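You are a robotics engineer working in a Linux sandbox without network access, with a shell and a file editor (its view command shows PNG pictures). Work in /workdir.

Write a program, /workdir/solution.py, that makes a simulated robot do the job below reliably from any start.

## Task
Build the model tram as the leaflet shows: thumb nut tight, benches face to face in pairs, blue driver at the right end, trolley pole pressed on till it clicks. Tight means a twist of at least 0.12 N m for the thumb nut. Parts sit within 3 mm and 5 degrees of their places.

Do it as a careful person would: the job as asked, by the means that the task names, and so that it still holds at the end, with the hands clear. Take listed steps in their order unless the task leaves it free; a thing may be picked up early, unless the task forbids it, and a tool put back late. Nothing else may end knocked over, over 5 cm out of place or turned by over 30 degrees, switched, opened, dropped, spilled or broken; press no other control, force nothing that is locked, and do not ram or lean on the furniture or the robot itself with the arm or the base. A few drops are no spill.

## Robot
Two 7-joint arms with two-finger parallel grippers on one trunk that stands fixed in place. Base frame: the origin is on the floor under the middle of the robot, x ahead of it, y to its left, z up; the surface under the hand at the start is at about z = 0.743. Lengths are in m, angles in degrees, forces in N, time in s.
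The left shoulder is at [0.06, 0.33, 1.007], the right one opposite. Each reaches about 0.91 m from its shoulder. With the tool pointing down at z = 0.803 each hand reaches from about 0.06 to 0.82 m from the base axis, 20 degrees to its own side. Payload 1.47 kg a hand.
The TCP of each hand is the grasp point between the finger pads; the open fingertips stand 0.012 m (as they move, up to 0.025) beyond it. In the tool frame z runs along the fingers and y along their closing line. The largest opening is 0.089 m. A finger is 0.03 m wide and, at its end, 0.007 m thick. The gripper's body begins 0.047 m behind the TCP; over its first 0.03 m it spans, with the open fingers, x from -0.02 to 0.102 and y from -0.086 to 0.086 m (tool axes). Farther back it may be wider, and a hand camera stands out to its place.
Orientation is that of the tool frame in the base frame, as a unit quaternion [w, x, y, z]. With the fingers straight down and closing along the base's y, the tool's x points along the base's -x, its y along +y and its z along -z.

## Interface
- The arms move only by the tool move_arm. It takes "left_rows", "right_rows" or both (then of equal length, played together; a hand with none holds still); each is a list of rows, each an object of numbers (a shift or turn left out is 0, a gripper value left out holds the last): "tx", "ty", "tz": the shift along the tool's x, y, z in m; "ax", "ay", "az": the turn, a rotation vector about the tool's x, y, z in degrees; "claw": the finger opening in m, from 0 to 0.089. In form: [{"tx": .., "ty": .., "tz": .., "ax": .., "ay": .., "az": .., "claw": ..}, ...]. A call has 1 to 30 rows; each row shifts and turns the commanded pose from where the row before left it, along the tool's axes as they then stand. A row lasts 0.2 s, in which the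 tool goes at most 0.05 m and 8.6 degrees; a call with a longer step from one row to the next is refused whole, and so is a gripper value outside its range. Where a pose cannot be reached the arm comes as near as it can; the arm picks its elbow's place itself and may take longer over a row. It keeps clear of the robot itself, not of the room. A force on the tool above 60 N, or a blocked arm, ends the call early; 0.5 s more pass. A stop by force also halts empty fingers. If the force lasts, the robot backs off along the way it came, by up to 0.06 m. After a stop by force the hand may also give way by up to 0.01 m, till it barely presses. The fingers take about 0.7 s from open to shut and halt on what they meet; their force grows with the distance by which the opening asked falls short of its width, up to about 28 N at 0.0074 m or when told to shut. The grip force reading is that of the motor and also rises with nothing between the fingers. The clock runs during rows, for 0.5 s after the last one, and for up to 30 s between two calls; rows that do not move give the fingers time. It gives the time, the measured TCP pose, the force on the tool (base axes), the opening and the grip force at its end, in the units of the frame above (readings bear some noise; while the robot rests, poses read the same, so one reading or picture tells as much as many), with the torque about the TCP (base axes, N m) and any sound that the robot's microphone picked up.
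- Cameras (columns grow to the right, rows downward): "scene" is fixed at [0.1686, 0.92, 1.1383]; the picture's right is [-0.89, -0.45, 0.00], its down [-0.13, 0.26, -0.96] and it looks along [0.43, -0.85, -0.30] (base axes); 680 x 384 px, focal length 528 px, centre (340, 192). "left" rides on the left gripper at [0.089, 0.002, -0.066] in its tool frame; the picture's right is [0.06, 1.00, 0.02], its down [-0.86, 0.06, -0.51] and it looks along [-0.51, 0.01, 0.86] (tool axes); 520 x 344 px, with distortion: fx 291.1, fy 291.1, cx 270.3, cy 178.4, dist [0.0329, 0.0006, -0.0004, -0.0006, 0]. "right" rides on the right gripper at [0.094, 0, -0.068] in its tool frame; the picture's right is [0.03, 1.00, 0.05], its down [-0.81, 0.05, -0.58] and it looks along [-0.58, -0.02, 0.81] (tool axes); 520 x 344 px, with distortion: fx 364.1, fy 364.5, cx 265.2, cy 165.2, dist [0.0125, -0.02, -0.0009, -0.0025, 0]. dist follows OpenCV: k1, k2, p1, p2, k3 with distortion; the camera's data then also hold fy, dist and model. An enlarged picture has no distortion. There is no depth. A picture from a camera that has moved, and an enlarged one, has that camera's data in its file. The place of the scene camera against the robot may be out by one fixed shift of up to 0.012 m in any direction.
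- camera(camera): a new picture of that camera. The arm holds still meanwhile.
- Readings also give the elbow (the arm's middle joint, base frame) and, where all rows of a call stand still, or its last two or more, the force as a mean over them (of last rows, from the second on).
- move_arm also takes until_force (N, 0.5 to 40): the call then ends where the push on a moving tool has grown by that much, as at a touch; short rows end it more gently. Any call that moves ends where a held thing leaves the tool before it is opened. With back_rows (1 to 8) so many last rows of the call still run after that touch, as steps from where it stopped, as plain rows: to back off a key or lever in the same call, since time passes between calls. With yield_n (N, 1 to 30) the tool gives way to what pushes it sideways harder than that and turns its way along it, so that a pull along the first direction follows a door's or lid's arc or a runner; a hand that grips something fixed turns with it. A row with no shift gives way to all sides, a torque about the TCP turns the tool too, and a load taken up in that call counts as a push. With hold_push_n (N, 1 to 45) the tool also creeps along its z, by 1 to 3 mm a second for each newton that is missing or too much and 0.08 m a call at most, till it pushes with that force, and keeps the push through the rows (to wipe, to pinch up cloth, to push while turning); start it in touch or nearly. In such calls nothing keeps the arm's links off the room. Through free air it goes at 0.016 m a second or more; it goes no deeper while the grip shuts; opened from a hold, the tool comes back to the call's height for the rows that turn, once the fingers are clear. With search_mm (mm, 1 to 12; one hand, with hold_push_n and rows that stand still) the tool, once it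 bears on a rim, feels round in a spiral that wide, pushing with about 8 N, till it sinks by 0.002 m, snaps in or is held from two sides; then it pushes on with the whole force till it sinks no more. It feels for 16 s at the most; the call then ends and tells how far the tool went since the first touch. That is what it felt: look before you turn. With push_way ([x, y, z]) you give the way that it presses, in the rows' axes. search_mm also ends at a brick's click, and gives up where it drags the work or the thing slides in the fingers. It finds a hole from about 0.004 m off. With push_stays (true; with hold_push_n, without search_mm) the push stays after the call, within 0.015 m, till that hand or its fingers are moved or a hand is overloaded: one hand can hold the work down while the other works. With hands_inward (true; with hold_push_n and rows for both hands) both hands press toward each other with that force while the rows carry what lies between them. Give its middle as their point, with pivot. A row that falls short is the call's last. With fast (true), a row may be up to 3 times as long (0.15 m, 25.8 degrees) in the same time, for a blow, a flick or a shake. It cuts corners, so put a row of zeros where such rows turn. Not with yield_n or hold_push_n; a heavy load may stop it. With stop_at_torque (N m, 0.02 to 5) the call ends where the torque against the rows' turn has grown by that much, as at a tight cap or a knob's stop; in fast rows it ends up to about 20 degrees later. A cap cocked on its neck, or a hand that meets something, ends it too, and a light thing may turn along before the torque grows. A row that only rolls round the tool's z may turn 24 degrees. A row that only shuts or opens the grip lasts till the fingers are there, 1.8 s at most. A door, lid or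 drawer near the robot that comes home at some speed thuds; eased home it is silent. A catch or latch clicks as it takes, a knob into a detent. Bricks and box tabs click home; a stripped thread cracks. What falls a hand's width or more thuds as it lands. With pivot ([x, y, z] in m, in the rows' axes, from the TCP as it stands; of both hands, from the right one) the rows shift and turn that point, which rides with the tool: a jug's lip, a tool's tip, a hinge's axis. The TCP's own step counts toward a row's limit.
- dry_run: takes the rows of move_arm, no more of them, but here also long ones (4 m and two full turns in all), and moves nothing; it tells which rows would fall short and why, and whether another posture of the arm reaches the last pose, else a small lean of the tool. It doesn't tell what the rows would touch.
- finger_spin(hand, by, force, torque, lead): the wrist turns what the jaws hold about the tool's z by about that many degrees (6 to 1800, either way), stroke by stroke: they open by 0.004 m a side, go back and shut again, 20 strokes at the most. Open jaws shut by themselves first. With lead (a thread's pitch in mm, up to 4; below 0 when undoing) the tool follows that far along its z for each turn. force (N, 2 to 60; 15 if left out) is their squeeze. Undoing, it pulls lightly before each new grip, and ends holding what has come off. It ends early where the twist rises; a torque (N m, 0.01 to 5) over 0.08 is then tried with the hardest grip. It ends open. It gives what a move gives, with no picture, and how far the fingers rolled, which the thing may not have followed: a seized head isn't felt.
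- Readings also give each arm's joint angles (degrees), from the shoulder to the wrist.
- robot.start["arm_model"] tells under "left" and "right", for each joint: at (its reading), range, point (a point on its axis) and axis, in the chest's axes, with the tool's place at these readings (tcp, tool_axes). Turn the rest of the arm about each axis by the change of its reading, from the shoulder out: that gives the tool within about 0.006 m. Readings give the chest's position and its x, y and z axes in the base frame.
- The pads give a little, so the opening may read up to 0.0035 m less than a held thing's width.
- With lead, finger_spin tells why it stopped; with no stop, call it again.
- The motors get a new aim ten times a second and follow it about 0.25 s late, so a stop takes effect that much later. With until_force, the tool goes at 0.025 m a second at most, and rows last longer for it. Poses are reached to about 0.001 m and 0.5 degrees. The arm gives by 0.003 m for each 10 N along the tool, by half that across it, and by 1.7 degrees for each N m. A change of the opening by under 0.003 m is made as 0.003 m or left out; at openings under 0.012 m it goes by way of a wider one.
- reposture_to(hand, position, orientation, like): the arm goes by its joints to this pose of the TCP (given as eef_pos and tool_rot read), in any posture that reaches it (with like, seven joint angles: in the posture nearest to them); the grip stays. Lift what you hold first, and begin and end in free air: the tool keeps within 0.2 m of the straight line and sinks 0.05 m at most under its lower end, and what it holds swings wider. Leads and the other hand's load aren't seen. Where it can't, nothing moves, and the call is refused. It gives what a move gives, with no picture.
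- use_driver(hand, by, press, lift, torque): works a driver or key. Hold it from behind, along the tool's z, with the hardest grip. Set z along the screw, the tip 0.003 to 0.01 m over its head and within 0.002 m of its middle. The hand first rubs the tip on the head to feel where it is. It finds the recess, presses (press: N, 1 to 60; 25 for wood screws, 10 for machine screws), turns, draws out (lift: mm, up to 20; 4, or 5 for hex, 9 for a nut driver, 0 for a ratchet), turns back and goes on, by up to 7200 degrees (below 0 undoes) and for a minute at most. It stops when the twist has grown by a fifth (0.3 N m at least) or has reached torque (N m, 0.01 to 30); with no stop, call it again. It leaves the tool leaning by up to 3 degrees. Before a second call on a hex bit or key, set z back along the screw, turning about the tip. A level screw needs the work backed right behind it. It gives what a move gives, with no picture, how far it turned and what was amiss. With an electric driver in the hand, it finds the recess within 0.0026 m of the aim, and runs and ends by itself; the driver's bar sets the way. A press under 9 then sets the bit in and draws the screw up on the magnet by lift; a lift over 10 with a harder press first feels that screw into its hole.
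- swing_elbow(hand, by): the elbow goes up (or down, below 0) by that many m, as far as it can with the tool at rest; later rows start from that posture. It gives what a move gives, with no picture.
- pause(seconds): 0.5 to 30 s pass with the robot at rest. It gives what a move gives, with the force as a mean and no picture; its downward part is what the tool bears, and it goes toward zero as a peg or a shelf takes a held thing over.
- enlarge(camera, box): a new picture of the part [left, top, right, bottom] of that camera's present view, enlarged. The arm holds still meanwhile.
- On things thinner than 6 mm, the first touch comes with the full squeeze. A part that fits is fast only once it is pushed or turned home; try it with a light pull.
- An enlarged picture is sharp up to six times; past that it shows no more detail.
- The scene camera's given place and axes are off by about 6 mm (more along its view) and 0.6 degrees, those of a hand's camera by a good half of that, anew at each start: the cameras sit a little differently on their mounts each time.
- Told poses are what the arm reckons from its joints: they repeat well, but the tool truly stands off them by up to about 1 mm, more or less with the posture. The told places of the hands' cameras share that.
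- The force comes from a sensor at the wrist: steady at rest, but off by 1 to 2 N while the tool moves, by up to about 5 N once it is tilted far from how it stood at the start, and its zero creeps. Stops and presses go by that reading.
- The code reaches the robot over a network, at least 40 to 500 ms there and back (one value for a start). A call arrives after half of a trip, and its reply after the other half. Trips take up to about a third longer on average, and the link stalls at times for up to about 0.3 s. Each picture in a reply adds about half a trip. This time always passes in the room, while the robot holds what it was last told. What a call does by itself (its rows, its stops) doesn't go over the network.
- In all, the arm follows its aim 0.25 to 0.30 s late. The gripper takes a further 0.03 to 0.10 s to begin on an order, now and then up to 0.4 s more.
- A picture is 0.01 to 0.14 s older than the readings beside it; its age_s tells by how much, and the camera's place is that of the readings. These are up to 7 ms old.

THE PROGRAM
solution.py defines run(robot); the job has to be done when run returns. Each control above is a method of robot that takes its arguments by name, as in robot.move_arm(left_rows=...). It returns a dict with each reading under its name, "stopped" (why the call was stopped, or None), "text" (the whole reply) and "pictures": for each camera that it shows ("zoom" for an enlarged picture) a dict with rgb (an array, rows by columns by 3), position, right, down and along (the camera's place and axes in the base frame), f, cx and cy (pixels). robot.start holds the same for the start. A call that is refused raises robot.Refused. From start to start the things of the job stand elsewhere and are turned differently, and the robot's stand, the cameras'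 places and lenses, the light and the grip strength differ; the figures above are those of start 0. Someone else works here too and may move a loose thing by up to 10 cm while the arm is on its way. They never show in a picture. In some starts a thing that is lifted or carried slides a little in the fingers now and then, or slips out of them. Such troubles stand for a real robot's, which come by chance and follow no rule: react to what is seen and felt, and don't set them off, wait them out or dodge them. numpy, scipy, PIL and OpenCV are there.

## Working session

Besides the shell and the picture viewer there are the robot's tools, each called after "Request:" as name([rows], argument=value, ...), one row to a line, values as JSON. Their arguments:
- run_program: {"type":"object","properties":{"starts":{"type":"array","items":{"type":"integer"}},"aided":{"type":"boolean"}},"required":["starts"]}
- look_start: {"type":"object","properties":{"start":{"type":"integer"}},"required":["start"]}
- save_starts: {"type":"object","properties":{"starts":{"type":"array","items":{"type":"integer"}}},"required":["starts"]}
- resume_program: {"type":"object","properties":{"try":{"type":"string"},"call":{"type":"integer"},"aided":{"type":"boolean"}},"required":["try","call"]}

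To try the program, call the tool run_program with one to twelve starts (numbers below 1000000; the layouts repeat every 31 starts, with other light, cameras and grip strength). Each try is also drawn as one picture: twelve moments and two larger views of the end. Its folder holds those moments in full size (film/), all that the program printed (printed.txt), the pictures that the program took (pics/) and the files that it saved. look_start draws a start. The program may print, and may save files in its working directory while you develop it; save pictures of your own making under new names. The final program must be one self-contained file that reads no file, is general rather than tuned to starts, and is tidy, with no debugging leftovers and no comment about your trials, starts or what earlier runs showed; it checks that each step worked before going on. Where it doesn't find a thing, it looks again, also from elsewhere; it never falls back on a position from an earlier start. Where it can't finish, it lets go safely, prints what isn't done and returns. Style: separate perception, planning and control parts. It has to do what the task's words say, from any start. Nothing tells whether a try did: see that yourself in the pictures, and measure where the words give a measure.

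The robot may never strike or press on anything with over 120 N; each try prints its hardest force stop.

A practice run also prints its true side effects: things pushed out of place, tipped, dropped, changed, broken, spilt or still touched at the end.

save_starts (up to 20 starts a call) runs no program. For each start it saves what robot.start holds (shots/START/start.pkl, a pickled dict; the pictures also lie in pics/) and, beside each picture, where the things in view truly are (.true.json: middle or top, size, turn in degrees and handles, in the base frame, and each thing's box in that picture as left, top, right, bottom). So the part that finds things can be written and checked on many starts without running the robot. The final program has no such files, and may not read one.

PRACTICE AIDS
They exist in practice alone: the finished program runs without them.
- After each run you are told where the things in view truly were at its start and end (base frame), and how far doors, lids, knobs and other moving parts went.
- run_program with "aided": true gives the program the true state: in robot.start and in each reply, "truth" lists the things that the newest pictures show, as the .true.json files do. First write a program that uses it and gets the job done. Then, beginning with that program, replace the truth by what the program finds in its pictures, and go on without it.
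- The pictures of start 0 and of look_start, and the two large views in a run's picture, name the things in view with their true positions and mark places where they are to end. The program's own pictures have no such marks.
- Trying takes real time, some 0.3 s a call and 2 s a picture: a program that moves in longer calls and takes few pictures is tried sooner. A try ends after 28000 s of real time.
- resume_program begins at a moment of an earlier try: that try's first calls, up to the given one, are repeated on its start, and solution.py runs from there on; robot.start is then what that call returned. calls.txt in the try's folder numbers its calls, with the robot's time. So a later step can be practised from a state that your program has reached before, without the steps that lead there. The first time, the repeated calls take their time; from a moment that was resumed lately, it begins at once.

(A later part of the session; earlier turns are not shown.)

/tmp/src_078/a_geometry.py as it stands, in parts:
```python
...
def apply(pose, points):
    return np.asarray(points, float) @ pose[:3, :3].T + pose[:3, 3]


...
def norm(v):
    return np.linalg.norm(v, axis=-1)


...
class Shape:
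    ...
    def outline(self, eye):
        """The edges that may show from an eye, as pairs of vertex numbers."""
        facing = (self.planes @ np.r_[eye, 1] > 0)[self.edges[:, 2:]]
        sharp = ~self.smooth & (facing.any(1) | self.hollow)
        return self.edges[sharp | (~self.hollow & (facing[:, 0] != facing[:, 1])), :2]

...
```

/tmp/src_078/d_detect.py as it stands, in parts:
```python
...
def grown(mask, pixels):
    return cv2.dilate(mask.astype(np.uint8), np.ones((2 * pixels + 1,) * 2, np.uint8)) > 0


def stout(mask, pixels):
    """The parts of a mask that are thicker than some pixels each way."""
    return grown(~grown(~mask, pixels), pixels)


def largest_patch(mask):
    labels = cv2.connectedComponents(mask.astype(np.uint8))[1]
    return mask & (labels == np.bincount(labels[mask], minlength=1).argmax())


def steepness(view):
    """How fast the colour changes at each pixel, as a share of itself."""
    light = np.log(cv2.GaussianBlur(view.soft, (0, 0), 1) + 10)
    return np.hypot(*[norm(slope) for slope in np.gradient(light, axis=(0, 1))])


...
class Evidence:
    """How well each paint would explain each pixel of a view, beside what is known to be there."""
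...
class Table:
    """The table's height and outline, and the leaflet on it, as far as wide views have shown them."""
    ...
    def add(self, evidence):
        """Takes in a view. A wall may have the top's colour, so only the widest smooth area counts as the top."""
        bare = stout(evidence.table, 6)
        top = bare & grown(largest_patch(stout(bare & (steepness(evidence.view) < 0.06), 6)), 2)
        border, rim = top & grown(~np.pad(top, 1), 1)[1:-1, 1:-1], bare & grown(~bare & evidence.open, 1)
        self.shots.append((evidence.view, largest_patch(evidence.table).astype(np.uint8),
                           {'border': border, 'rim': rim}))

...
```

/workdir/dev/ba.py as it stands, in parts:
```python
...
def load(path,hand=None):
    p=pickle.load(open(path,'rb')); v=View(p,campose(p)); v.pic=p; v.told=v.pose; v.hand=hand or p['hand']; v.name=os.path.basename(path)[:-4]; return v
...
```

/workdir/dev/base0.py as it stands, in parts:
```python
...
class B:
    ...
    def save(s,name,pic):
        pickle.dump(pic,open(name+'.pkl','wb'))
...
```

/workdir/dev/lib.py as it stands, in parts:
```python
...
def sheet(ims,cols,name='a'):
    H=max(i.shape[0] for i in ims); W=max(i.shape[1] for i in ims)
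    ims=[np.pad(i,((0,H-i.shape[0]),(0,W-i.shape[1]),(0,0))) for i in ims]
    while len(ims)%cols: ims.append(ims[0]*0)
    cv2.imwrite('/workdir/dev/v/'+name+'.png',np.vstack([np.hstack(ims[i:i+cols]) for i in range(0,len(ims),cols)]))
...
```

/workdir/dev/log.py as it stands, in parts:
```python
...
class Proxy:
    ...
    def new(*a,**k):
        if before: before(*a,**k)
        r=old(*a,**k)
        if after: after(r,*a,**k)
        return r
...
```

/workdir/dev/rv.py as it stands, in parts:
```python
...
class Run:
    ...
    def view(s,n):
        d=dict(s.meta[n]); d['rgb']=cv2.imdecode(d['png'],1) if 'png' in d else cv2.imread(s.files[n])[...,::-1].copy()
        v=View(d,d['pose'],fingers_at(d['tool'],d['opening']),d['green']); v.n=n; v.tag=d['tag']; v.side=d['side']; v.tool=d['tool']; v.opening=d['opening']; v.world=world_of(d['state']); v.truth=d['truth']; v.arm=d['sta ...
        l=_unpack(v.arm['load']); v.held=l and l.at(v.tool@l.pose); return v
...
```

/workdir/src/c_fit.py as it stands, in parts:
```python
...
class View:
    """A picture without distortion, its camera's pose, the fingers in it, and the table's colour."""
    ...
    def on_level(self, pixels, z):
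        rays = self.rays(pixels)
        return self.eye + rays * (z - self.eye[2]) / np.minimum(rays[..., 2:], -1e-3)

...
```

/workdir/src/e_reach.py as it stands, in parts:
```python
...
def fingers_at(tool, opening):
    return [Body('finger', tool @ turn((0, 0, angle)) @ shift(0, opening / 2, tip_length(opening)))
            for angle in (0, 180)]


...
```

```bash
cd /workdir && sed -n 1,60p src/h_eyes.py; grep -n "def waiting_pose" -A 16 src/*.py | cut -d- -f3-; grep -n "def steepness" -B1 -A 12 src/*.py | cut -d- -f3-; grep -n "class Evidence" -A 50 src/d_detect.py | cut -d- -f2-; cat dev/rv.py; grep -n "wall_gap\|edge_gap\|\.low\b\|\.high\b" src/*.py | grep -v "shape\." | cut -c1-170
```

```text
# ======================================================================================
# Control: looking at things
# ======================================================================================

class Eyes:
    """Carries the hand cameras to where they are needed and keeps the world up to date."""
    STATIONS = ((60, 90, 15), (290, -90, 22), (500, -90, 5))
    MORE_STATIONS = ((560, -60, 0), (400, 60, 25), (170, -60, 25), (0, 45, 15))
    CALIBRATION_VIEWS = ((115, 25), (70, -12), (20, 30), (-20, -12), (-70, 30), (-115, -5))

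    def __init__(self, rig, world):
        self.rig, self.world, self.table = rig, world, world.table
        self.doubted, self.refuted = set(), []

    def _tour(self, sides, stations):
        """Takes each arm to high places over its half of the table, and yields it at each."""
        for side, (y, yaw, tilt) in itertools.product(sides, stations):
            arm, outward = self.rig.use(side), SIDES[side]
            arm.open_wide()
            with contextlib.suppress(Setback):
                self.rig.reach_any(arm, (viewpoint(arm.mount, np.array([620, outward * (y - inward), self.table.level]),
                                                   490, attitude(outward * yaw, tilt, 17), 0)
                                         for inward in (0, 60, 120)))
                yield arm

    def _circle(self, target, distance, angles, screens=()):
        """Takes the nearer arm around a target, and yields it at each pair of roll and tilt."""
        for around, tilt in angles:
            arm = self.rig.nearest(target)
            arm.open_wide()
            self._look_at(arm, target, distance, heading(target - shoulder(arm.side)) + around, tilt, screens)
            yield arm

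    def _look_at(self, arm, target, distance, yaw, tilt, screens=()):
        self.rig.reach_any(arm, viewpoints(self.world.terrain(), arm, target, distance, yaw, tilt, screens))

    def get_bearings(self):
        """Finds the table's outline and height, and calibrates both cameras on the tram's floor."""
        self.table.shots, views, sightings = [], {side: [] for side in SIDES}, []
        for arm in self._tour(SIDES, self.STATIONS):
            arm.correction = np.eye(4)
            evidence = Evidence(arm.picture(), [])
            views[arm.side].append(evidence.view)
            self.table.add(evidence)
            sightings += [Sighting([evidence], body, AT_ANY_LEVEL) for blob in evidence.blobs()
                          for _, body in guesses(evidence, blob, ['floor'], [self.table.level])[:1]]
        floor = max(sightings, key=lambda sighting: sighting.score + 0.3 * min(0.7, sighting.shown), default=None)
        if not floor or floor.score < 0.62:
            raise Setback("the tram's floor was not seen")
        self.table.outline()
        levels = [self._calibrate(self.rig.use(side), floor.body) for side in reversed(SIDES)]
        for side, arm in self.rig.arms.items():
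            for view in views[side]:
                view.pose = view.pose @ arm.correction
        self.table.level = np.mean(levels)
        self.table.outline()

    def _calibrate(self, arm, floor):
src/e_reach.py:123:def waiting_pose(table, side):
    """Where a hand waits while the other one works: as far out to its side as walls allow."""
    spots = [np.r_[apply(turn(Z * SIDES[side] * angle), X * 370)[:2] + shoulder(side)[:2], table.level + 230]
             for angle in range(55, -5, -5)]
    return shift(*next((spot for spot in spots if table.wall_gap(spot) > 110), spots[-1])) @ DOWN


class Terrain:
    """The heights of the things on the table, each spread sideways by a few margins."""
    CELL, CORNER, CELLS = 2.0, np.array([0.0, -1000.0]), np.array([700, 1000])
    TALLEST_LOOSE = 60.0

    def __init__(self, table, bodies):
        self.table = table
        self.other_hand = {side: waiting_pose(table, other)[:2, 3] + (20, 0) for side, other in OTHER.items()}
        self.top = np.full(self.CELLS[::-1], table.level, np.float32)
        pieces = [apply(body.pose, solid.points) for body in bodies for solid in body.shape.solids if solid.paint]

src/d_detect.py:21:def steepness(view):
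    """How fast the colour changes at each pixel, as a share of itself."""
    light = np.log(cv2.GaussianBlur(view.soft, (0, 0), 1) + 10)
    return np.hypot(*[norm(slope) for slope in np.gradient(light, axis=(0, 1))])


def silhouette(view, pixels):
    """The mask of the convex hull of some pixels."""
    mask = np.zeros(view.size[::-1], np.uint8)
    if len(pixels):
        cv2.fillConvexPoly(mask, cv2.convexHull(pixels.clip(-5000, 5000).astype(np.int32)), 1)
    return mask > 0

56:class Evidence:
    """How well each paint would explain each pixel of a view, beside what is known to be there."""
    WARMER = np.float32([0.6, 0.15, -0.79])

    def __init__(self, view, known):
        self.view = view
        self.match = self._match_paints()
        fingers = [silhouette(view, view.project(apply(finger.pose, solid.points)))
                   for finger in view.fingers for solid in finger.shape.solids]
        self.open = ~grown(np.any(fingers, 0), int(view.f / 50))
        self.table = stout(self.open & (self.match[0] > 0.5), 2)
        ground = [np.argwhere(self.table)[:, ::-1],
                  *[view.project(body.hull) for body in known if body.kind != 'leaflet']]
        self.within = ~grown(~silhouette(view, np.vstack(ground)), 2)
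        self.explain(known)

    def _match_paints(self):
        rgb = cv2.GaussianBlur(self.view.soft, (0, 0), min(1.5, self.view.f / 1200))
        rgb *= (COLOURS['table'] / self.view.green).astype(np.float32)
        green = np.float32(COLOURS['table'])
        share = rgb @ green / (green @ green)
        cast_off = rgb - share[..., None] * green
        off_green = norm(cast_off - 0.65 * dot(cast_off, self.WARMER) * self.WARMER) / (1.2 + 0.045 * norm(rgb))
        if (off_green < 0.6).mean() > 0.05:
            exposure = np.clip(np.median(share[off_green < 0.6]), 0.5, 2)
            rgb, share = rgb / exposure, share / exposure
        hue, light = tint(rgb), lightness(rgb)
        match = [1 / (1 + off_green ** 6 + (share / 1.9) ** 12 + (0.33 / (share + 0.01)) ** 8)]
        lit_table = match[0] / (1 + (0.55 / (share + 0.01)) ** 10)
        for paint_hue, paint_light in zip(TINTS[1:], LIGHTNESSES[1:]):
            depth = np.clip(hue @ paint_hue / (paint_hue @ paint_hue + 1e-6), 0.5, 1.4)
            miss = norm((hue - depth[..., None] * paint_hue) / (0.17 + np.array([0.12, 0.33]) * norm(paint_hue))) ** 2
            lighter = light - paint_light
            miss += (lighter / np.where(lighter > 0, 0.55, 0.95)) ** 2
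            match.append((1 - lit_table) / (1 + (miss / 2) ** 2))
        return np.array(match, np.float32)

    def explain(self, known):
        """Works out which pixels the table and the known bodies leave unexplained."""
        view, self.known = self.view, known
        grid = pixel_grid((0, 0), view.size, 3)
        depth, _, paint, owner = cast(self.known, view.eye, view.rays(grid.reshape(-1, 2)))
        rows, columns = ((np.arange(n) + 1) // 3 for n in view.size[::-1])
        self.depth, paint, owner = (a.reshape(grid.shape[:2])[rows][:, columns] for a in (depth, paint, owner))
        slack = int(np.clip(view.f / 250, 2, 8))
        expected = np.max([self.match[p] * grown(paint == p, slack) for p in np.unique(paint)], 0)
        printed = [number for number, body in enumerate(self.known) if body.kind == 'leaflet']
        expected[grown(np.isin(owner, printed), 3 * slack)] = 1
        self.covered = grown(owner >= 0, slack)
        explained = np.where(self.covered, np.maximum(np.minimum(1, 2.5 * expected), self.match[0]), expected)
        self.strange = (1 - explained) * self.open
# run views: from rv import *; R=Run('016'); v=R.view(246); v.world, v.arm
from lib import *
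def _unpack(p):
    if not p: return None
    b=Body(p[0],p[1].copy(),p[2] and Shape([Solid(*s) for s in p[2]])); b.examined=p[3]; return b
def world_of(st):
    t=Table(0); w=World(t); w.loose=[_unpack(p) for p in st['loose']]; w.model={k:_unpack(p) for k,p in st['model'].items()}; w.reserved=[_unpack(p) for p in st['reserved']]
    t.level,t.frame,t.low,t.high,l=st['table']; t.leaflet=_unpack(l); return w
class Run:
    def __init__(s,name):
        s.dir=sorted(glob.glob(f'/workdir/runs/{name}') or glob.glob(f'/workdir/runs/{name}*'))[0]; s.meta={d['n']:d for d in pickle.load(open(s.dir+'/views.pkl','rb'))}; s.states=pickle.load(open(s.dir+'/states.pkl','rb'))
        fs=sorted(glob.glob(s.dir+'/pics/*zoom.png'),key=lambda f:int(os.path.basename(f).split('_')[0])); s.files=dict(zip(s.meta,fs[len(fs)-len(s.meta):]))
        if abs(len(fs)-len(s.meta))>1: print('pictures',len(fs),'views',len(s.meta))
    def view(s,n):
        d=dict(s.meta[n]); d['rgb']=cv2.imdecode(d['png'],1) if 'png' in d else cv2.imread(s.files[n])[...,::-1].copy()
        v=View(d,d['pose'],fingers_at(d['tool'],d['opening']),d['green']); v.n=n; v.tag=d['tag']; v.side=d['side']; v.tool=d['tool']; v.opening=d['opening']; v.world=world_of(d['state']); v.truth=d['truth']; v.arm=d['state']['arms'][v.side]
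        l=_unpack(v.arm['load']); v.held=l and l.at(v.tool@l.pose); return v
if __name__=='__main__':
    R=Run(sys.argv[1]); ims=[]; ns=[]
    for a in sys.argv[2:]:
        if '-' in a: lo,hi=map(int,a.split('-')); ns+=[n for n in R.meta if lo<=n<=hi]
        else: ns.append(int(a))
    for n in ns:
        v=R.view(n); im=overlay(v,[] if os.environ.get('RAW') else [b for b in v.world.bodies()+[v.held] if b and b.kind!='leaflet'],scale=1,text=f'{n} {v.tag} {v.side}')
        k=float(os.environ.get('K',1)); ims.append(cv2.resize(im,None,fx=k,fy=k,interpolation=cv2.INTER_AREA))
    sheet(ims,min(len(ims),int(3/k)))
src/a_geometry.py:162:        self.low, self.high = points.min(0), points.max(0)
src/a_geometry.py:163:        self.middle = (self.low + self.high) / 2
src/a_geometry.py:173:        slabs = (np.array([self.low, self.high])[:, None] - eye) / (rays + 1e-12)
src/d_detect.py:347:        self.frame, self.low, self.high = shift(250), np.array([0, -500]), np.array([600, 500])
src/d_detect.py:372:        self.low, self.high = np.r_[0, local[:, 1].min()], local[:, :2].max(0)
src/d_detect.py:373:        rim = rim[self.edge_gap(rim) > 60]
src/d_detect.py:384:    def wall_gap(self, points):
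src/d_detect.py:387:        return np.minimum((self.high - local[..., :2]).min(-1), local[..., 1] - self.low[1])
src/d_detect.py:389:    def edge_gap(self, points):
src/d_detect.py:390:        return np.minimum(self.wall_gap(points), apply(inv(self.frame), points)[..., 0])
src/d_fallen.py:109:    return [(strength, spot) for strength, spot in found if table.edge_gap(spot) > 3]
src/e_reach.py:127:    return shift(*next((spot for spot in spots if table.wall_gap(spot) > 110), spots[-1])) @ DOWN
src/e_reach.py:157:        return np.minimum(self.CELL * empty[cells[..., 1], cells[..., 0]], self.table.edge_gap(points) - 25)
src/e_reach.py:174:        beside = np.min([self.table.wall_gap(body).min(-1) + 10, self.table.wall_gap(arm).min(-1) - 15,
src/f_plan.py:265:    return 6 * np.clip(1 - table.edge_gap(points) / 220, 0, 1)
src/f_plan.py:388:        gaps = self.world.table.edge_gap(stages[-1])
src/f_plan.py:416:            & (table.edge_gap(points).min(-1) > 30) \
src/f_plan.py:603:    return (np.abs(local) < SHAPES['plinth'].high[:2] + margin).all(-1).any(-1)
src/g_control.py:168:        return max(2, int((drift < table.wall_gap(self.elbow) - 95).sum()))
src/g_control.py:174:        return abs(self.joints[2]) > 40 or not -25 < outward < (6 if table.wall_gap(self.elbow) < 145 else 25)
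src/h_eyes.py:163:            if not wide.is_worth_a_look(blob, spot) or self.table.edge_gap(spot) < 0:
```

```bash
cd /workdir && python3 -c "
from PIL import Image
fs=['030','041','048','060','077']
ims=[Image.open(f'runs/088_start234/pics/{f}_zoom.png') for f in fs]
print([i.size for i in ims])
W=520;H=344
s=Image.new('RGB',(W*3,H*2))
for k,i in enumerate(ims): s.paste(i.resize((W,H)),(k%3*W,k//3*H))
s.save('dev/v/a.png')
"
```

```text
[(520, 347), (520, 347), (520, 347), (520, 347), (520, 347)]
```

View /workdir/dev/v/a.png

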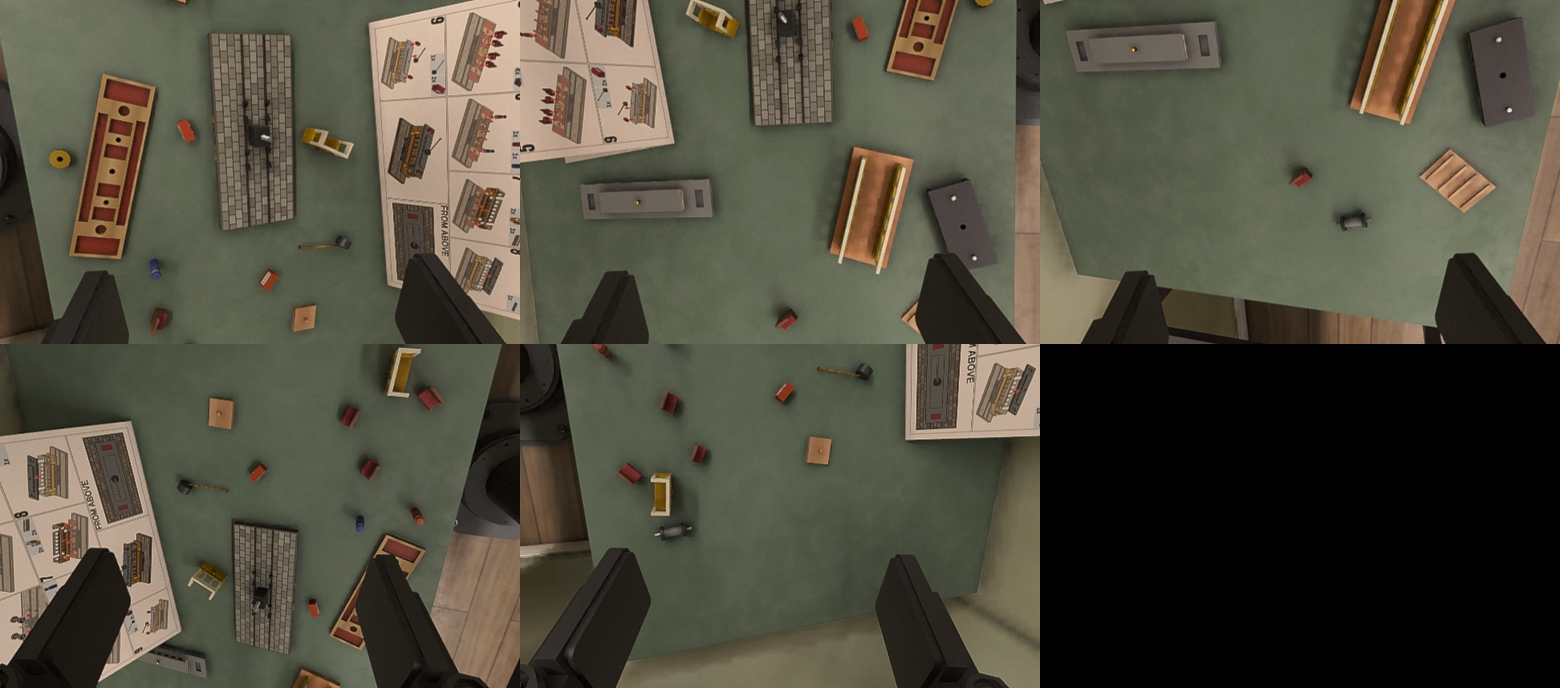

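```bash
cd /workdir/dev && cat lib.py | head -30; cat > w1.py <<'E'
from rv import *
R=Run(sys.argv[1]); ims=[]
T=Table(743.)
for n in [n for n in R.meta if R.meta[n]['tag']=='get_bearings'][:6]:
    v=R.view(n); e=Evidence(v,[]); T.add(e)
    bare = stout(e.table, 6)
    top = bare & grown(largest_patch(stout(bare & (steepness(e.view) < 0.06), 6)), 2)
    im=cv2.imread(R.files[n]); im[bare]=(im[bare]*0.6+(100,0,0)).astype(np.uint8); im[top]=(im[top]*0.6+(0,0,100)).astype(np.uint8); ims.append(im)
T.outline(); print(T.low,T.high)
cv2.imwrite('v/a.png',np.vstack([np.hstack(ims[:3]),np.hstack(ims[3:])]))
E
python3 w1.py 088_start234
```

```text
import sys, pickle, glob, time, os
np_files=os.environ.get('SRC')
def _load(files):
    for f in files: exec(compile(open(f).read(),f,'exec'),globals())
if os.path.exists('/workdir/src/b_kit.py') and not os.environ.get('M0'): _load(sorted(glob.glob('/workdir/src/*.py')))
else: _load(['/workdir/src/a_geometry.py','/workdir/dev/models0.py','/workdir/src/c_fit.py'])
np.set_printoptions(precision=2,suppress=True,linewidth=200)
def campose(pic):
    P=np.eye(4); U,_,Vt=np.linalg.svd(np.array([pic['right'],pic['down'],pic['along']]).T); P[:3,:3]=U@Vt; P[:3,3]=np.array(pic['position'])*1000; return P
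def overlay(view,bodies,others=(),scale=2,text=''):
    im=(255*(view.rgb[...,::-1]/255.)**.6).astype('u1'); im=cv2.resize(im,None,fx=scale,fy=scale,interpolation=cv2.INTER_CUBIC)
    for b in bodies:
        fing=view.fingers; view.fingers=[f for f in fing if f is not b]
        t=Trace(view,b,[o for o in [*bodies,*others] if o is not b],1.3); view.fingers=fing
        if not len(t.points): continue
        s=t.support(b.pose)
        for p,q in zip(t.pixels,s):
            x,y=np.rint((p+.5)*scale-.5).astype(int); im[y:y+1+(scale>1),x:x+1+(scale>1)]=(0,255,0) if q>.5 else (255,0,255)
    cv2.putText(im,text,(3,12),0,0.45,(0,255,255),1)
    return im
def sheet(ims,cols,name='a'):
    H=max(i.shape[0] for i in ims); W=max(i.shape[1] for i in ims)
    ims=[np.pad(i,((0,H-i.shape[0]),(0,W-i.shape[1]),(0,0))) for i in ims]
    while len(ims)%cols: ims.append(ims[0]*0)
    cv2.imwrite('/workdir/dev/v/'+name+'.png',np.vstack([np.hstack(ims[i:i+cols]) for i in range(0,len(ims),cols)]))
def load_views(path):
    out=[]
    for d in pickle.load(open(path,'rb')):
        d['rgb']=cv2.imdecode(d['png'],1); v=View(d,d['pose'],fingers_at(d['tool'],d['opening'])); v.tag=d['tag']; v.side=v.hand=d['side']; v.told=d['pose']; v.tool=d['tool']; out.append(v)
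    return out
[    0.   -1272.76] [991.46 689.01]
```

View /workdir/dev/v/a.png

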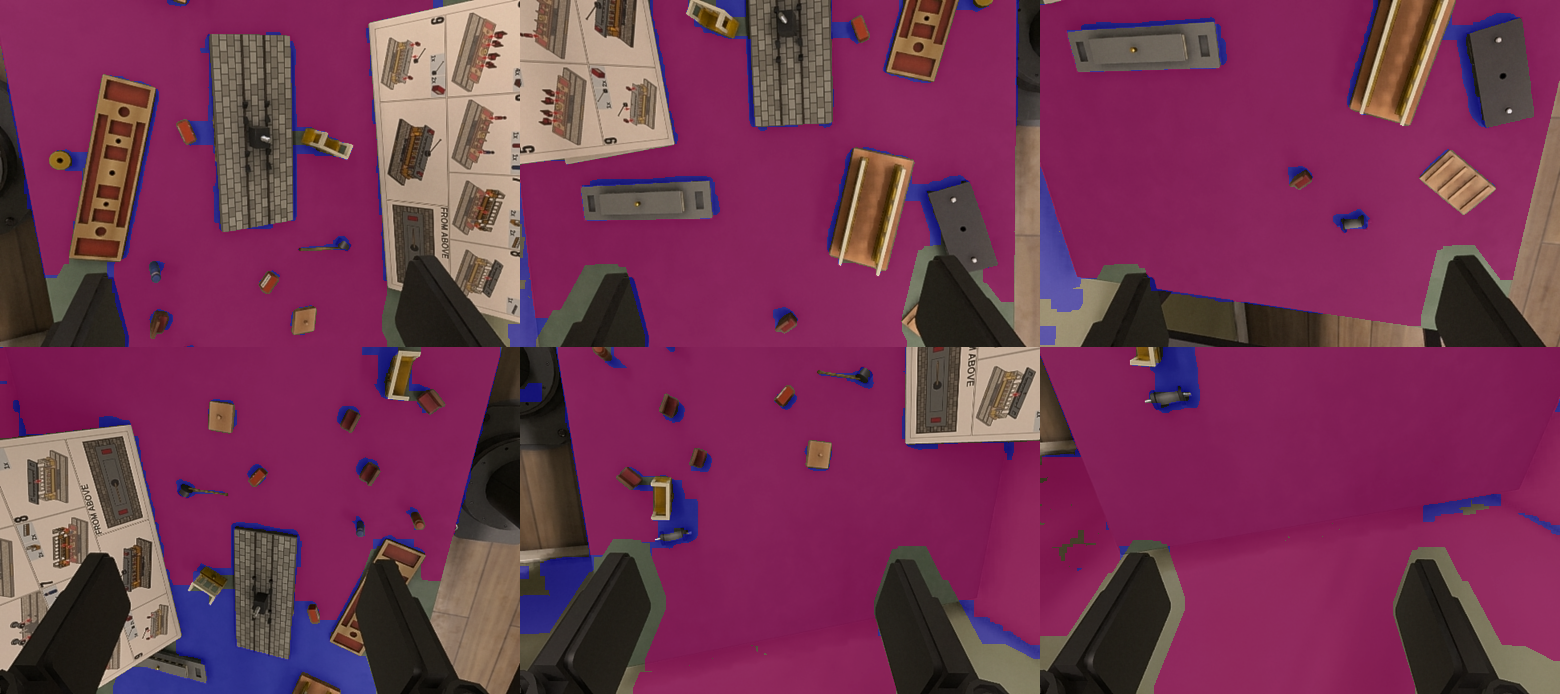

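```bash
cd /workdir/dev && sed -n 1,228p ../src/g_control.py
```

```text
# ======================================================================================
# Control: one arm with its gripper and camera
# ======================================================================================

class Setback(Exception):
    """A step did not work out; it may be tried again."""


class Changed(Setback):
    """A plan no longer fits what is seen."""


class Lost(Setback):
    """A part is no longer at the point where it was."""

    def __init__(self, reason, kind, point):
        super().__init__(reason)
        self.kind, self.point = kind, point


class Stuck(Setback):
    """No part of a kind is known that can be got at."""

    def __init__(self, reason, kind):
        super().__init__(reason)
        self.kind = kind


class GiveUp(Exception):
    """The job cannot be finished."""


def camera_pose(picture):
    left, _, right = np.linalg.svd(np.array([picture['right'], picture['down'], picture['along']]).T)
    pose = shift(*1000 * np.asarray(picture['position']))
    pose[:3, :3] = left @ right
    return pose


def rows_through(start, poses, stride=49.0, twist=8.5):
    """The rows of move_arm that lead from a pose through others, in steps of limited size."""
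    rows = []
    for pose in poses:
        way = inv(start) @ pose
        rotation = rotvec_of(way)
        count = max(1, int(np.ceil(norm(way[:3, 3]) / stride - 1e-6)), int(np.ceil(norm(rotation) / twist)))
        for done in range(count):
            step = np.r_[apply(turn(-rotation * done / count), way[:3, 3]) / 1000, rotation] / count
            rows.append(dict(zip(('tx', 'ty', 'tz', 'ax', 'ay', 'az'), step.tolist())))
        start = pose
    return rows


class Arm:
    """Moves one hand, keeping track of the pose it was told (aim) and the one it reads (pose)."""

    def __init__(self, robot, side):
        self.robot, self.side, self.clicked = robot, side, False
        self._read(robot.start)
        self.home, self.aim, self.offset = self.pose, self.pose, np.zeros(6)
        self.lens = robot.start['pictures'].get(side) or robot.camera(camera=side)['pictures'][side]
        self.told_mount = inv(self.pose) @ camera_pose(self.lens)
        self.correction, self.green = np.eye(4), None
        self.load, self.width = None, 0.0

    def _read(self, reply):
        side = self.side
        self.pose = shift(*1000 * np.asarray(reply[f'{side}_eef_pos']))
        self.pose[:3, :3] = Rotation.from_quat(np.roll(reply[f'{side}_tool_rot'], -1)).as_matrix()
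        self.force = np.asarray(reply[f'{side}_ft_force'], float)
        self.torque = np.asarray(reply[f'{side}_ft_torque'], float)
        self.opening = 1000 * reply[f'{side}_opening']
        self.joints = np.asarray(reply[f'{side}_joint angles'], float)
        self.roll = SIDES[side] * self.joints[6]
        self.elbow = 1000 * np.asarray(reply[f'{side}_elbow'])
        self.stopped = reply['stopped']
        self.clicked |= bool(re.search('heard:.*(snap|click)', reply['text']))

    @property
    def mount(self):
        return self.told_mount @ self.correction

    @property
    def hand(self):
        return Body('hand', self.pose, hand_at(round(self.opening)).shape)

    @property
    def carried(self):
        return self.load.at(self.pose @ self.load.pose)

    def play(self, rows, **options):
        """Runs rows, and tells whether all of them ran."""
        for first in range(0, len(rows), 30):
            self._read(self.robot.move_arm(**{f'{self.side}_rows': rows[first:first + 30]}, **options))
            if self.stopped:
                self.aim, self.offset = self.pose, np.zeros(6)
                return False
        return True

    def follow(self, poses, stride=49.0):
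        """Goes through poses in free air; if it ends off the last one with nothing in its way, it makes up for that."""
        for way, leeway in ((poses, 6), (poses[-1:], 8)):
            rows, self.aim = rows_through(self.aim, way, stride) + [{}], poses[-1]
            finished = self.play(rows)
            self.check_grip()
            if not finished:
                raise Setback(f'the {self.side} arm was stopped: {self.stopped}')
            miss, is_touching = gap(self.pose, self.aim), norm(self.force) > 10
            if norm(miss[:3]) < (8 if is_touching else leeway) and norm(miss[3:]) < 3:
                return
            self.aim = self.pose
            if is_touching:
                break
        raise Setback(f'the {self.side} arm fell short')

    def can_follow(self, poses):
        some = [poses[k] for k in np.unique(np.linspace(0, len(poses) - 1, 28).round().astype(int))]
        reply = self.robot.dry_run(**{f'{self.side}_rows': rows_through(self.aim, some, 2000, 180)})
        return 'every row is in reach' in reply['text']

    def settle(self, goal, tries=3):
        """Goes to a near goal, and learns from a few tries how far the arm stands off its aim there."""
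        offsets = [gap(self.aim, self.pose)]
        for _ in range(tries):
            aim = nudge(goal, np.mean(offsets, 0))
            self.follow([shift(z=3) @ aim, aim, aim], 10)
            offsets.append(gap(self.aim, self.pose))
        self.offset = np.mean(offsets, 0)

    def feel(self, goal, stride, force=4.0):
        """Goes straight toward a near goal, and tells whether it touched something on the way."""
        aim = nudge(goal, self.offset)
        rows, self.aim = rows_through(self.aim, [aim], stride), aim
        finished = self.play(rows, until_force=force)
        self.check_grip()
        return not finished

    def press_till_click(self, forces):
        """Pushes along the tool with one force after the other till a click is heard, and eases off."""
        for force in forces:
            if not self.clicked:
                self.play([{}] * 15, hold_push_n=force)
        self.play([{}] * 15, hold_push_n=1)
        self.aim, self.offset = self.pose, np.zeros(6)

    def bear_down(self, force, rows, **options):
        """Runs rows while pushing straight down."""
        self.play(rows, hold_push_n=force, push_way=(-self.pose[2, :3]).tolist(), **options)
        self.aim, self.offset = self.pose, np.zeros(6)

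    def travel(self, poses, table):
        """Follows a route leg by leg; on long ways the elbow drifts to a side, and is put back up in between."""
        done = 0
        while done < len(poses):
            is_askew = self._is_askew(table)
            if is_askew and done:
                self._straighten()
            count = 1 if is_askew and not done else self._leg(poses[done:done + 15], table)
            self.follow(poses[done:done + count], 25 if self.load else 49)
            done += count

    def _leg(self, poses, table):
        """How many of some poses can be followed before the elbow may have drifted near a wall."""
        outward = SIDES[self.side] * (np.array(poses)[:, 1, 3] - self.pose[1, 3])
        drift = 13 * np.arange(1, len(poses) + 1) + 0.5 * np.maximum(0, outward)
        return max(2, int((drift < table.wall_gap(self.elbow) - 95).sum()))

    def _is_askew(self, table):
        way, elbow = unit(Posture(self.pose, self.side).wrist - shoulder(self.side)), self.elbow - shoulder(self.side)
        hinge = unit(np.cross(Z, way))
        outward = SIDES[self.side] * heading((elbow @ np.cross(way, hinge), elbow @ hinge))
        return abs(self.joints[2]) > 40 or not -25 < outward < (6 if table.wall_gap(self.elbow) < 145 else 25)

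    def _straighten(self):
        goal = within_reach(shift(z=70) @ self.aim, self.side)
        posture, like = Posture(goal, self.side), self.joints * (0, 1, 0, 1, 0, 1, 0)
        if abs(self.roll + wrap(posture.roll - self.roll)) > 168:
            return
        like[[0, 4, 6]] = SIDES[self.side] * np.array([-heading(posture.wrist - shoulder(self.side)),
                                                       posture.twist, posture.roll])
        with contextlib.suppress(self.robot.Refused):
            self._read(self.robot.reposture_to(
                hand=self.side, position=(goal[:3, 3] / 1000).tolist(), like=like.tolist(),
                orientation=np.roll(Rotation.from_matrix(goal[:3, :3]).as_quat(), 1).tolist()))
            self.aim = self.pose if self.stopped else goal

    def twist(self, angle, rate, **options):
        """Rolls the tool about its own axis, and tells whether it got all the way."""
        self.aim, count = self.aim @ turn(Z * angle), int(abs(angle) / rate) + 1
        return self.play([{'az': angle / count}] * count, **options)

    def set_opening(self, opening):
        self.play([{'claw': float(np.clip(opening, 0, WIDEST)) / 1000}])

    def open_wide(self):
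        if self.opening < WIDEST - 4:
            self.set_opening(WIDEST)

    def holds(self):
        """Whether the fingers stand at the width of what they should hold."""
        return max(0.5, self.width - 3.5) < self.opening < self.width + 2

    def check_grip(self):
        if self.load and ('left the tool' in (self.stopped or '') or self.opening < min(3.0, 0.3 * self.width)):
            dropped, self.load = self.carried, None
            raise Lost(f'the {dropped.kind} slipped out of the fingers', dropped.kind, dropped.middle)

    def picture(self, points=None):
        """A view through the hand's camera: all that it sees, or enlarged around points."""
        lens = self.lens
        size = np.array(lens['rgb'].shape[1::-1])
        low, high = np.zeros(2), size
        if points is not None:
            local = apply(inv(self.pose @ self.mount), points)
            flat = np.clip(local[:, :2] / np.maximum(local[:, 2:], 1), -1.2, 1.2)
            pixels = flat * (1 + lens['dist'][0] * dot(flat, flat)) * lens['f'] + (lens['cx'], lens['cy'])
            low, high = np.clip(pixels.min(0) - 2, 0, size), np.clip(pixels.max(0) + 2, 0, size)
        half = size / 2 * np.clip(((high - low) / size).max(), 0.17, 1)
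        middle = np.clip((low + high) / 2, half, size - half)
        box = np.rint(np.r_[middle - half, middle + half]).astype(int).tolist()
        picture = self.robot.enlarge(camera=self.side, box=box)['pictures']['zoom']
        view = View(picture, camera_pose(picture) @ self.correction, fingers_at(self.pose, self.opening), self.green)
        self.green = view.green
        return view
```

```bash
cd /workdir/dev && cat > w2.py <<'E'
from rv import *
seen={}
for f in sorted(glob.glob('/workdir/runs/*/views.pkl')):
    d=os.path.dirname(f); name=os.path.basename(d)
    if int(name[:3])<43: continue
    try: R=Run(name)
    except Exception as e: continue
    ns=[n for n in R.meta if R.meta[n]['tag']=='get_bearings'][:6]
    if len(ns)<5 or not all(n in R.files for n in ns): continue
    seen[int(name.split('start')[1])]=(name,[(dict((k,R.meta[n][k]) for k in ('f','cx','cy','pose','tool','opening','green')),R.files[n]) for n in ns])
pickle.dump(seen,open('/tmp/bear.pkl','wb')); print(len(seen),sorted(seen), len({s%31 for s in seen}))
R=Run('088_start234'); ims=[]
for n in [n for n in R.meta if R.meta[n]['tag']=='get_bearings'][3:6]:
    v=R.view(n); s=steepness(v); print(np.median(s)); ims.append(cv2.applyColorMap((s/0.08*255).clip(0,255).astype('u1'),cv2.COLORMAP_JET))
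sheet(ims,3)
E
python3 w2.py 2>&1 | grep -v ^pictures; sed -n 1,20p ../src/d_detect.py; grep -n "def straight_edge" -A 14 ../src/d_detect.py; grep -n "def sample" -A 8 ../src/*.py | cut -d- -f3-; grep -n "def shows" -A 5 ../src/*.py | cut -d- -f3-; sed -n 128,225p ../src/e_reach.py
```

```text
97 [13, 14, 15, 16, 17, 18, 19, 20, 21, 22, 23, 24, 25, 26, 27, 28, 29, 30, 93, 94, 95, 101, 103, 104, 106, 107, 109, 110, 127, 128, 129, 130, 131, 132, 133, 135, 136, 137, 138, 139, 140, 141, 142, 143, 144, 145, 146, 147, 148, 149, 150, 151, 152, 154, 155, 158, 160, 162, 165, 166, 167, 168, 169, 170, 171, 172, 173, 174, 175, 176, 177, 178, 179, 180, 181, 182, 183, 184, 185, 186, 187, 188, 198, 201, 202, 203, 204, 205, 206, 207, 208, 209, 214, 218, 219, 228, 234] 31
0.016385995
0.011320801
0.00784019


# ======================================================================================
# Perception: recognising the things in a picture
# ======================================================================================

def grown(mask, pixels):
    return cv2.dilate(mask.astype(np.uint8), np.ones((2 * pixels + 1,) * 2, np.uint8)) > 0


def stout(mask, pixels):
    """The parts of a mask that are thicker than some pixels each way."""
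    return grown(~grown(~mask, pixels), pixels)


def largest_patch(mask):
    labels = cv2.connectedComponents(mask.astype(np.uint8))[1]
    return mask & (labels == np.bincount(labels[mask], minlength=1).argmax())


330:def straight_edge(points):
331-    """The frame in the middle of the longest line of points across the robot's front."""
332-    def lined_up(yaw):
333-        local = apply(turn(Z * -yaw), points)
334-        depth = np.sort(local[:, 0])
335-        start = depth[np.argmax(np.searchsorted(depth, depth + 14) - np.arange(len(depth)))]
336-        return local[np.abs(local[:, 0] - start - 7) <= 7]
337-
338-    yaw = max(np.arange(-50, 50, 0.5), key=lambda yaw: len(lined_up(yaw)) - lined_up(yaw)[:, 0].std() * 5)
339-    return turn(Z * yaw) @ shift(*np.median(lined_up(yaw), 0))
340-
341-
342-class Table:
343-    """The table's height and outline, and the leaflet on it, as far as wide views have shown them."""
344-
../src/c_fit.py:72:    def sample(self, pixels, image=None):
        pixels = np.asarray(pixels, np.float32)
        return cv2.remap(self.soft if image is None else image, pixels[..., 0], pixels[..., 1],
                         cv2.INTER_LINEAR, borderMode=cv2.BORDER_REPLICATE)

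    def pixel_size(self, point):
        return (point - self.eye) @ self.pose[:3, 2] / self.f


../src/c_fit.py:69:    def shows(self, pixels, margin=0):
        return ((pixels >= margin) & (pixels <= self.size - 1 - margin)).all(-1)

    def sample(self, pixels, image=None):
        pixels = np.asarray(pixels, np.float32)
        return cv2.remap(self.soft if image is None else image, pixels[..., 0], pixels[..., 1],


class Terrain:
    """The heights of the things on the table, each spread sideways by a few margins."""
    CELL, CORNER, CELLS = 2.0, np.array([0.0, -1000.0]), np.array([700, 1000])
    TALLEST_LOOSE = 60.0

    def __init__(self, table, bodies):
        self.table = table
        self.other_hand = {side: waiting_pose(table, other)[:2, 3] + (20, 0) for side, other in OTHER.items()}
        self.top = np.full(self.CELLS[::-1], table.level, np.float32)
        pieces = [apply(body.pose, solid.points) for body in bodies for solid in body.shape.solids if solid.paint]
        for points in sorted(pieces, key=lambda points: points[:, 2].max()):
            cv2.fillConvexPoly(self.top, cv2.convexHull(self.cells(points)), float(points[:, 2].max()))
        self.spread = {margin: cv2.dilate(self.top, np.ones((margin + 1,) * 2, np.uint8)) for margin in (2, 8, 22, 40)}

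    def cells(self, points):
        return np.clip(np.rint((points[..., :2] - self.CORNER) / self.CELL), 0, self.CELLS - 1).astype(np.int32)

    def height(self, points, margin=2):
        cells = self.cells(points)
        return self.spread[margin][cells[..., 1], cells[..., 0]]

    def above(self, points, margin):
        return (points[..., 2] - self.height(points, margin)).min(-1)

    def free_radius(self, points):
        empty = cv2.distanceTransform((self.top < self.table.level + 1).astype(np.uint8), cv2.DIST_L2, 5)
        cells = self.cells(points)
        return np.minimum(self.CELL * empty[cells[..., 1], cells[..., 0]], self.table.edge_gap(points) - 25)

    def headroom(self, poses, opening, side, margins=(2, 8)):
        """How far tool poses could sink before hand or forearm meet something; far below zero where they cannot be."""
        below, beside = self._room(poses, opening, side, margins)
        return np.where(beside > 0, below, -1000)

    def _room(self, poses, opening, side, margins):
        """The room below hand and forearm, and beside them toward the walls and the other hand."""
        hand, posture = hand_at(round(opening)), Posture(poses, side)
        ring = np.array([(0, 0, -55), *[apply(turn(Z * angle), (55, 0, -35)) for angle in range(0, 360, 45)]])
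        arm = np.concatenate([apply_each(poses, hand.wrist),
                              *[(posture.wrist - back * posture.forearm)[..., None, :] + ring
                                for back in (0, 90, 180)]], -2)
        body = apply_each(poses, hand.body)
        below = np.min([self.above(apply_each(poses, hand.fingers), margins[0]),
                        self.above(body, margins[1]) - 5, self.above(arm, 22) - 10], 0)
        beside = np.min([self.table.wall_gap(body).min(-1) + 10, self.table.wall_gap(arm).min(-1) - 15,
                         *[norm(points[..., :2] - self.other_hand[side]).min(-1) - 115 for points in (body, arm)]], 0)
        return below, beside

    def _room_on_way(self, arm, poses, margins):
        """The room below hand, forearm and load at each of some poses, and beside them."""
        below, beside = self._room(poses, arm.opening, arm.side, margins)
        if arm.load:
            skin = apply_each(poses @ arm.load.pose, arm.load.shape.skin)
            below = np.minimum(below, self.above(skin, margins[2]) - 2 - arm.load.shape.radius / 10)
        return below, beside

    def route(self, arm, goal):
        """Poses from an arm's present one to a goal, or None. They arch over things; a well-held load is kept low."""
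        poses, stays_low = sweep(arm.aim, goal, arm.side, arm.roll), arm.load and arm.load.examined
        for _ in range(4):
            room, beside = self._room_on_way(arm, poses, (22, 22, 40))
            if beside.min() > min(0, beside[0]) - 5:
                break
            poses[:, 1, 3] -= 25 * SIDES[arm.side] * np.sin(np.linspace(0, np.pi, len(poses)))
        else:
            return None
        for end in (slice(3), slice(-3, None)):
            room[end] = np.maximum(room[end], self._room_on_way(arm, poses[end], (8, 8, 8))[0] - 110)
        if len(poses) > 2 and not stays_low:
            lowest = [hand_at(round(arm.opening)).fingers, *([arm.load.hull] if arm.load else [])]
            heights = apply_each(poses, np.vstack(lowest))[..., 2].min(-1) - self.table.level
            room = np.minimum(room, heights - self.TALLEST_LOOSE)
        if room.min() < -250:
            return None
        needed = maximum_filter1d(poses[:, 2, 3] - room + 14, 3)
        arch = np.minimum(np.maximum.accumulate(needed), np.maximum.accumulate(needed[::-1])[::-1])
        poses[:, 2, 3] = grey_closing(needed, 3) if stays_low and len(poses) > 3 else np.maximum(poses[:, 2, 3], arch)
        poses = within_reach(poses, arm.side)
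        return [poses[0], *poses, poses[-1], goal]
```

View /workdir/dev/v/a.png

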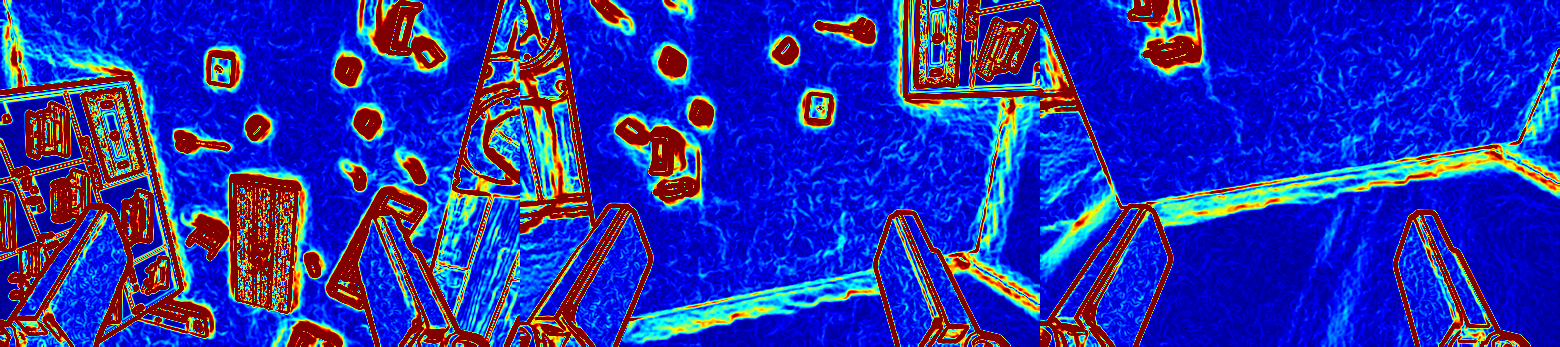

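```bash
cd /workdir/dev && cat > w3.py <<'E'
from rv import *
import multiprocessing as mp
cv2.setNumThreads(1)
seen=pickle.load(open('/tmp/bear.pkl','rb'))
RULES={'old':lambda s,b:0.06,'x2.5':lambda s,b:min(0.06,2.5*np.median(s[b])),'x3':lambda s,b:min(0.06,3*np.median(s[b])),'x4':lambda s,b:min(0.06,4*np.median(s[b])),'.03':lambda s,b:0.03}
def one(st):
    name,items=seen[st]; T=Table(743.); pts={k:[] for k in RULES}; med=[]
    for d,f in items:
        d=dict(d); d['rgb']=cv2.imread(f)[...,::-1].copy()
        v=View(d,d['pose'],fingers_at(d['tool'],d['opening']),d['green']); e=Evidence(v,[]); T.add(e)
        bare=stout(e.table,6); s=steepness(v); med.append(np.median(s[bare]))
        for k,r in RULES.items():
            top=bare&grown(largest_patch(stout(bare&(s<r(s,bare)),6)),2)
            border=top&grown(~np.pad(top,1),1)[1:-1,1:-1]
            pts[k].append(v.on_level(np.argwhere(border)[:,::-1],743.))
    T.outline(); out={}
    for k in RULES:
        p=np.vstack(pts[k]); p=p[norm(p[:,:2])<1500]; l=apply(inv(T.frame),p); o=apply(inv(T.frame),np.zeros(3))
        out[k]=np.array([l[:,1].min()-o[1],l[:,1].max()-o[1],l[:,0].max()])
    return st,out,max(med),min(med)
if __name__=='__main__':
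    t=time.time()
    with mp.Pool(2) as P: res=P.map(one,sorted(seen,key=lambda s:(s%31,s)))
    pickle.dump(res,open('/tmp/w3.pkl','wb')); print(time.time()-t)
    old=np.array([r[1]['old'] for r in res])
    print('old width/depth pct',np.percentile(old[:,1]-old[:,0],[0,5,25,50,75,95,100]),np.percentile(old[:,2],[0,5,25,50,75,95,100]),'grain',np.percentile([r[2] for r in res],[0,50,100]),np.percentile([r[3] for r in res],[0,50,100])*100)
    for k in RULES:
        d=(np.array([r[1][k] for r in res])-old)*(1,-1,-1)
        print(k,'shrink median',np.median(d,0),'p90',np.percentile(d,90,0),[(r[0],x.round().astype(int).tolist()) for r,x in zip(res,d) if x.max()>35])
E
OMP_NUM_THREADS=1 OPENBLAS_NUM_THREADS=1 python3 w3.py
```

```text
68.957848072052
old width/depth pct [1272.85 1279.3  1291.51 1297.34 1303.77 1311.31 1963.44] [712.97 736.2  747.36 755.55 761.83 770.98 991.46] grain [0.01 0.01 0.02] [0.61 0.86 1.52]
old shrink median [0. 0. 0.] p90 [0. 0. 0.] []
x2.5 shrink median [1.18 1.05 2.49] p90 [ 2.65  2.17 11.2 ] [(234, [673, 3, 240])]
x3 shrink median [0.61 0.74 0.89] p90 [1.98 1.6  6.87] [(234, [672, 3, 236])]
x4 shrink median [0.   0.35 0.  ] p90 [0.9  0.94 1.61] [(234, [630, 3, 231])]
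.03 shrink median [0.76 0.8  1.71] p90 [17.8   1.7  12.31] [(93, [55, 1, 201]), (218, [142, 1, 3]), (131, [7, 1, 97]), (135, [130, 5, 23]), (228, [290, 1, 3]), (234, [672, 3, 236]), (21, [83, 1, 67]), (22, [293, 1, 2]), (149, [193, 1, 11]), (26, [248, 1, 3])]
```

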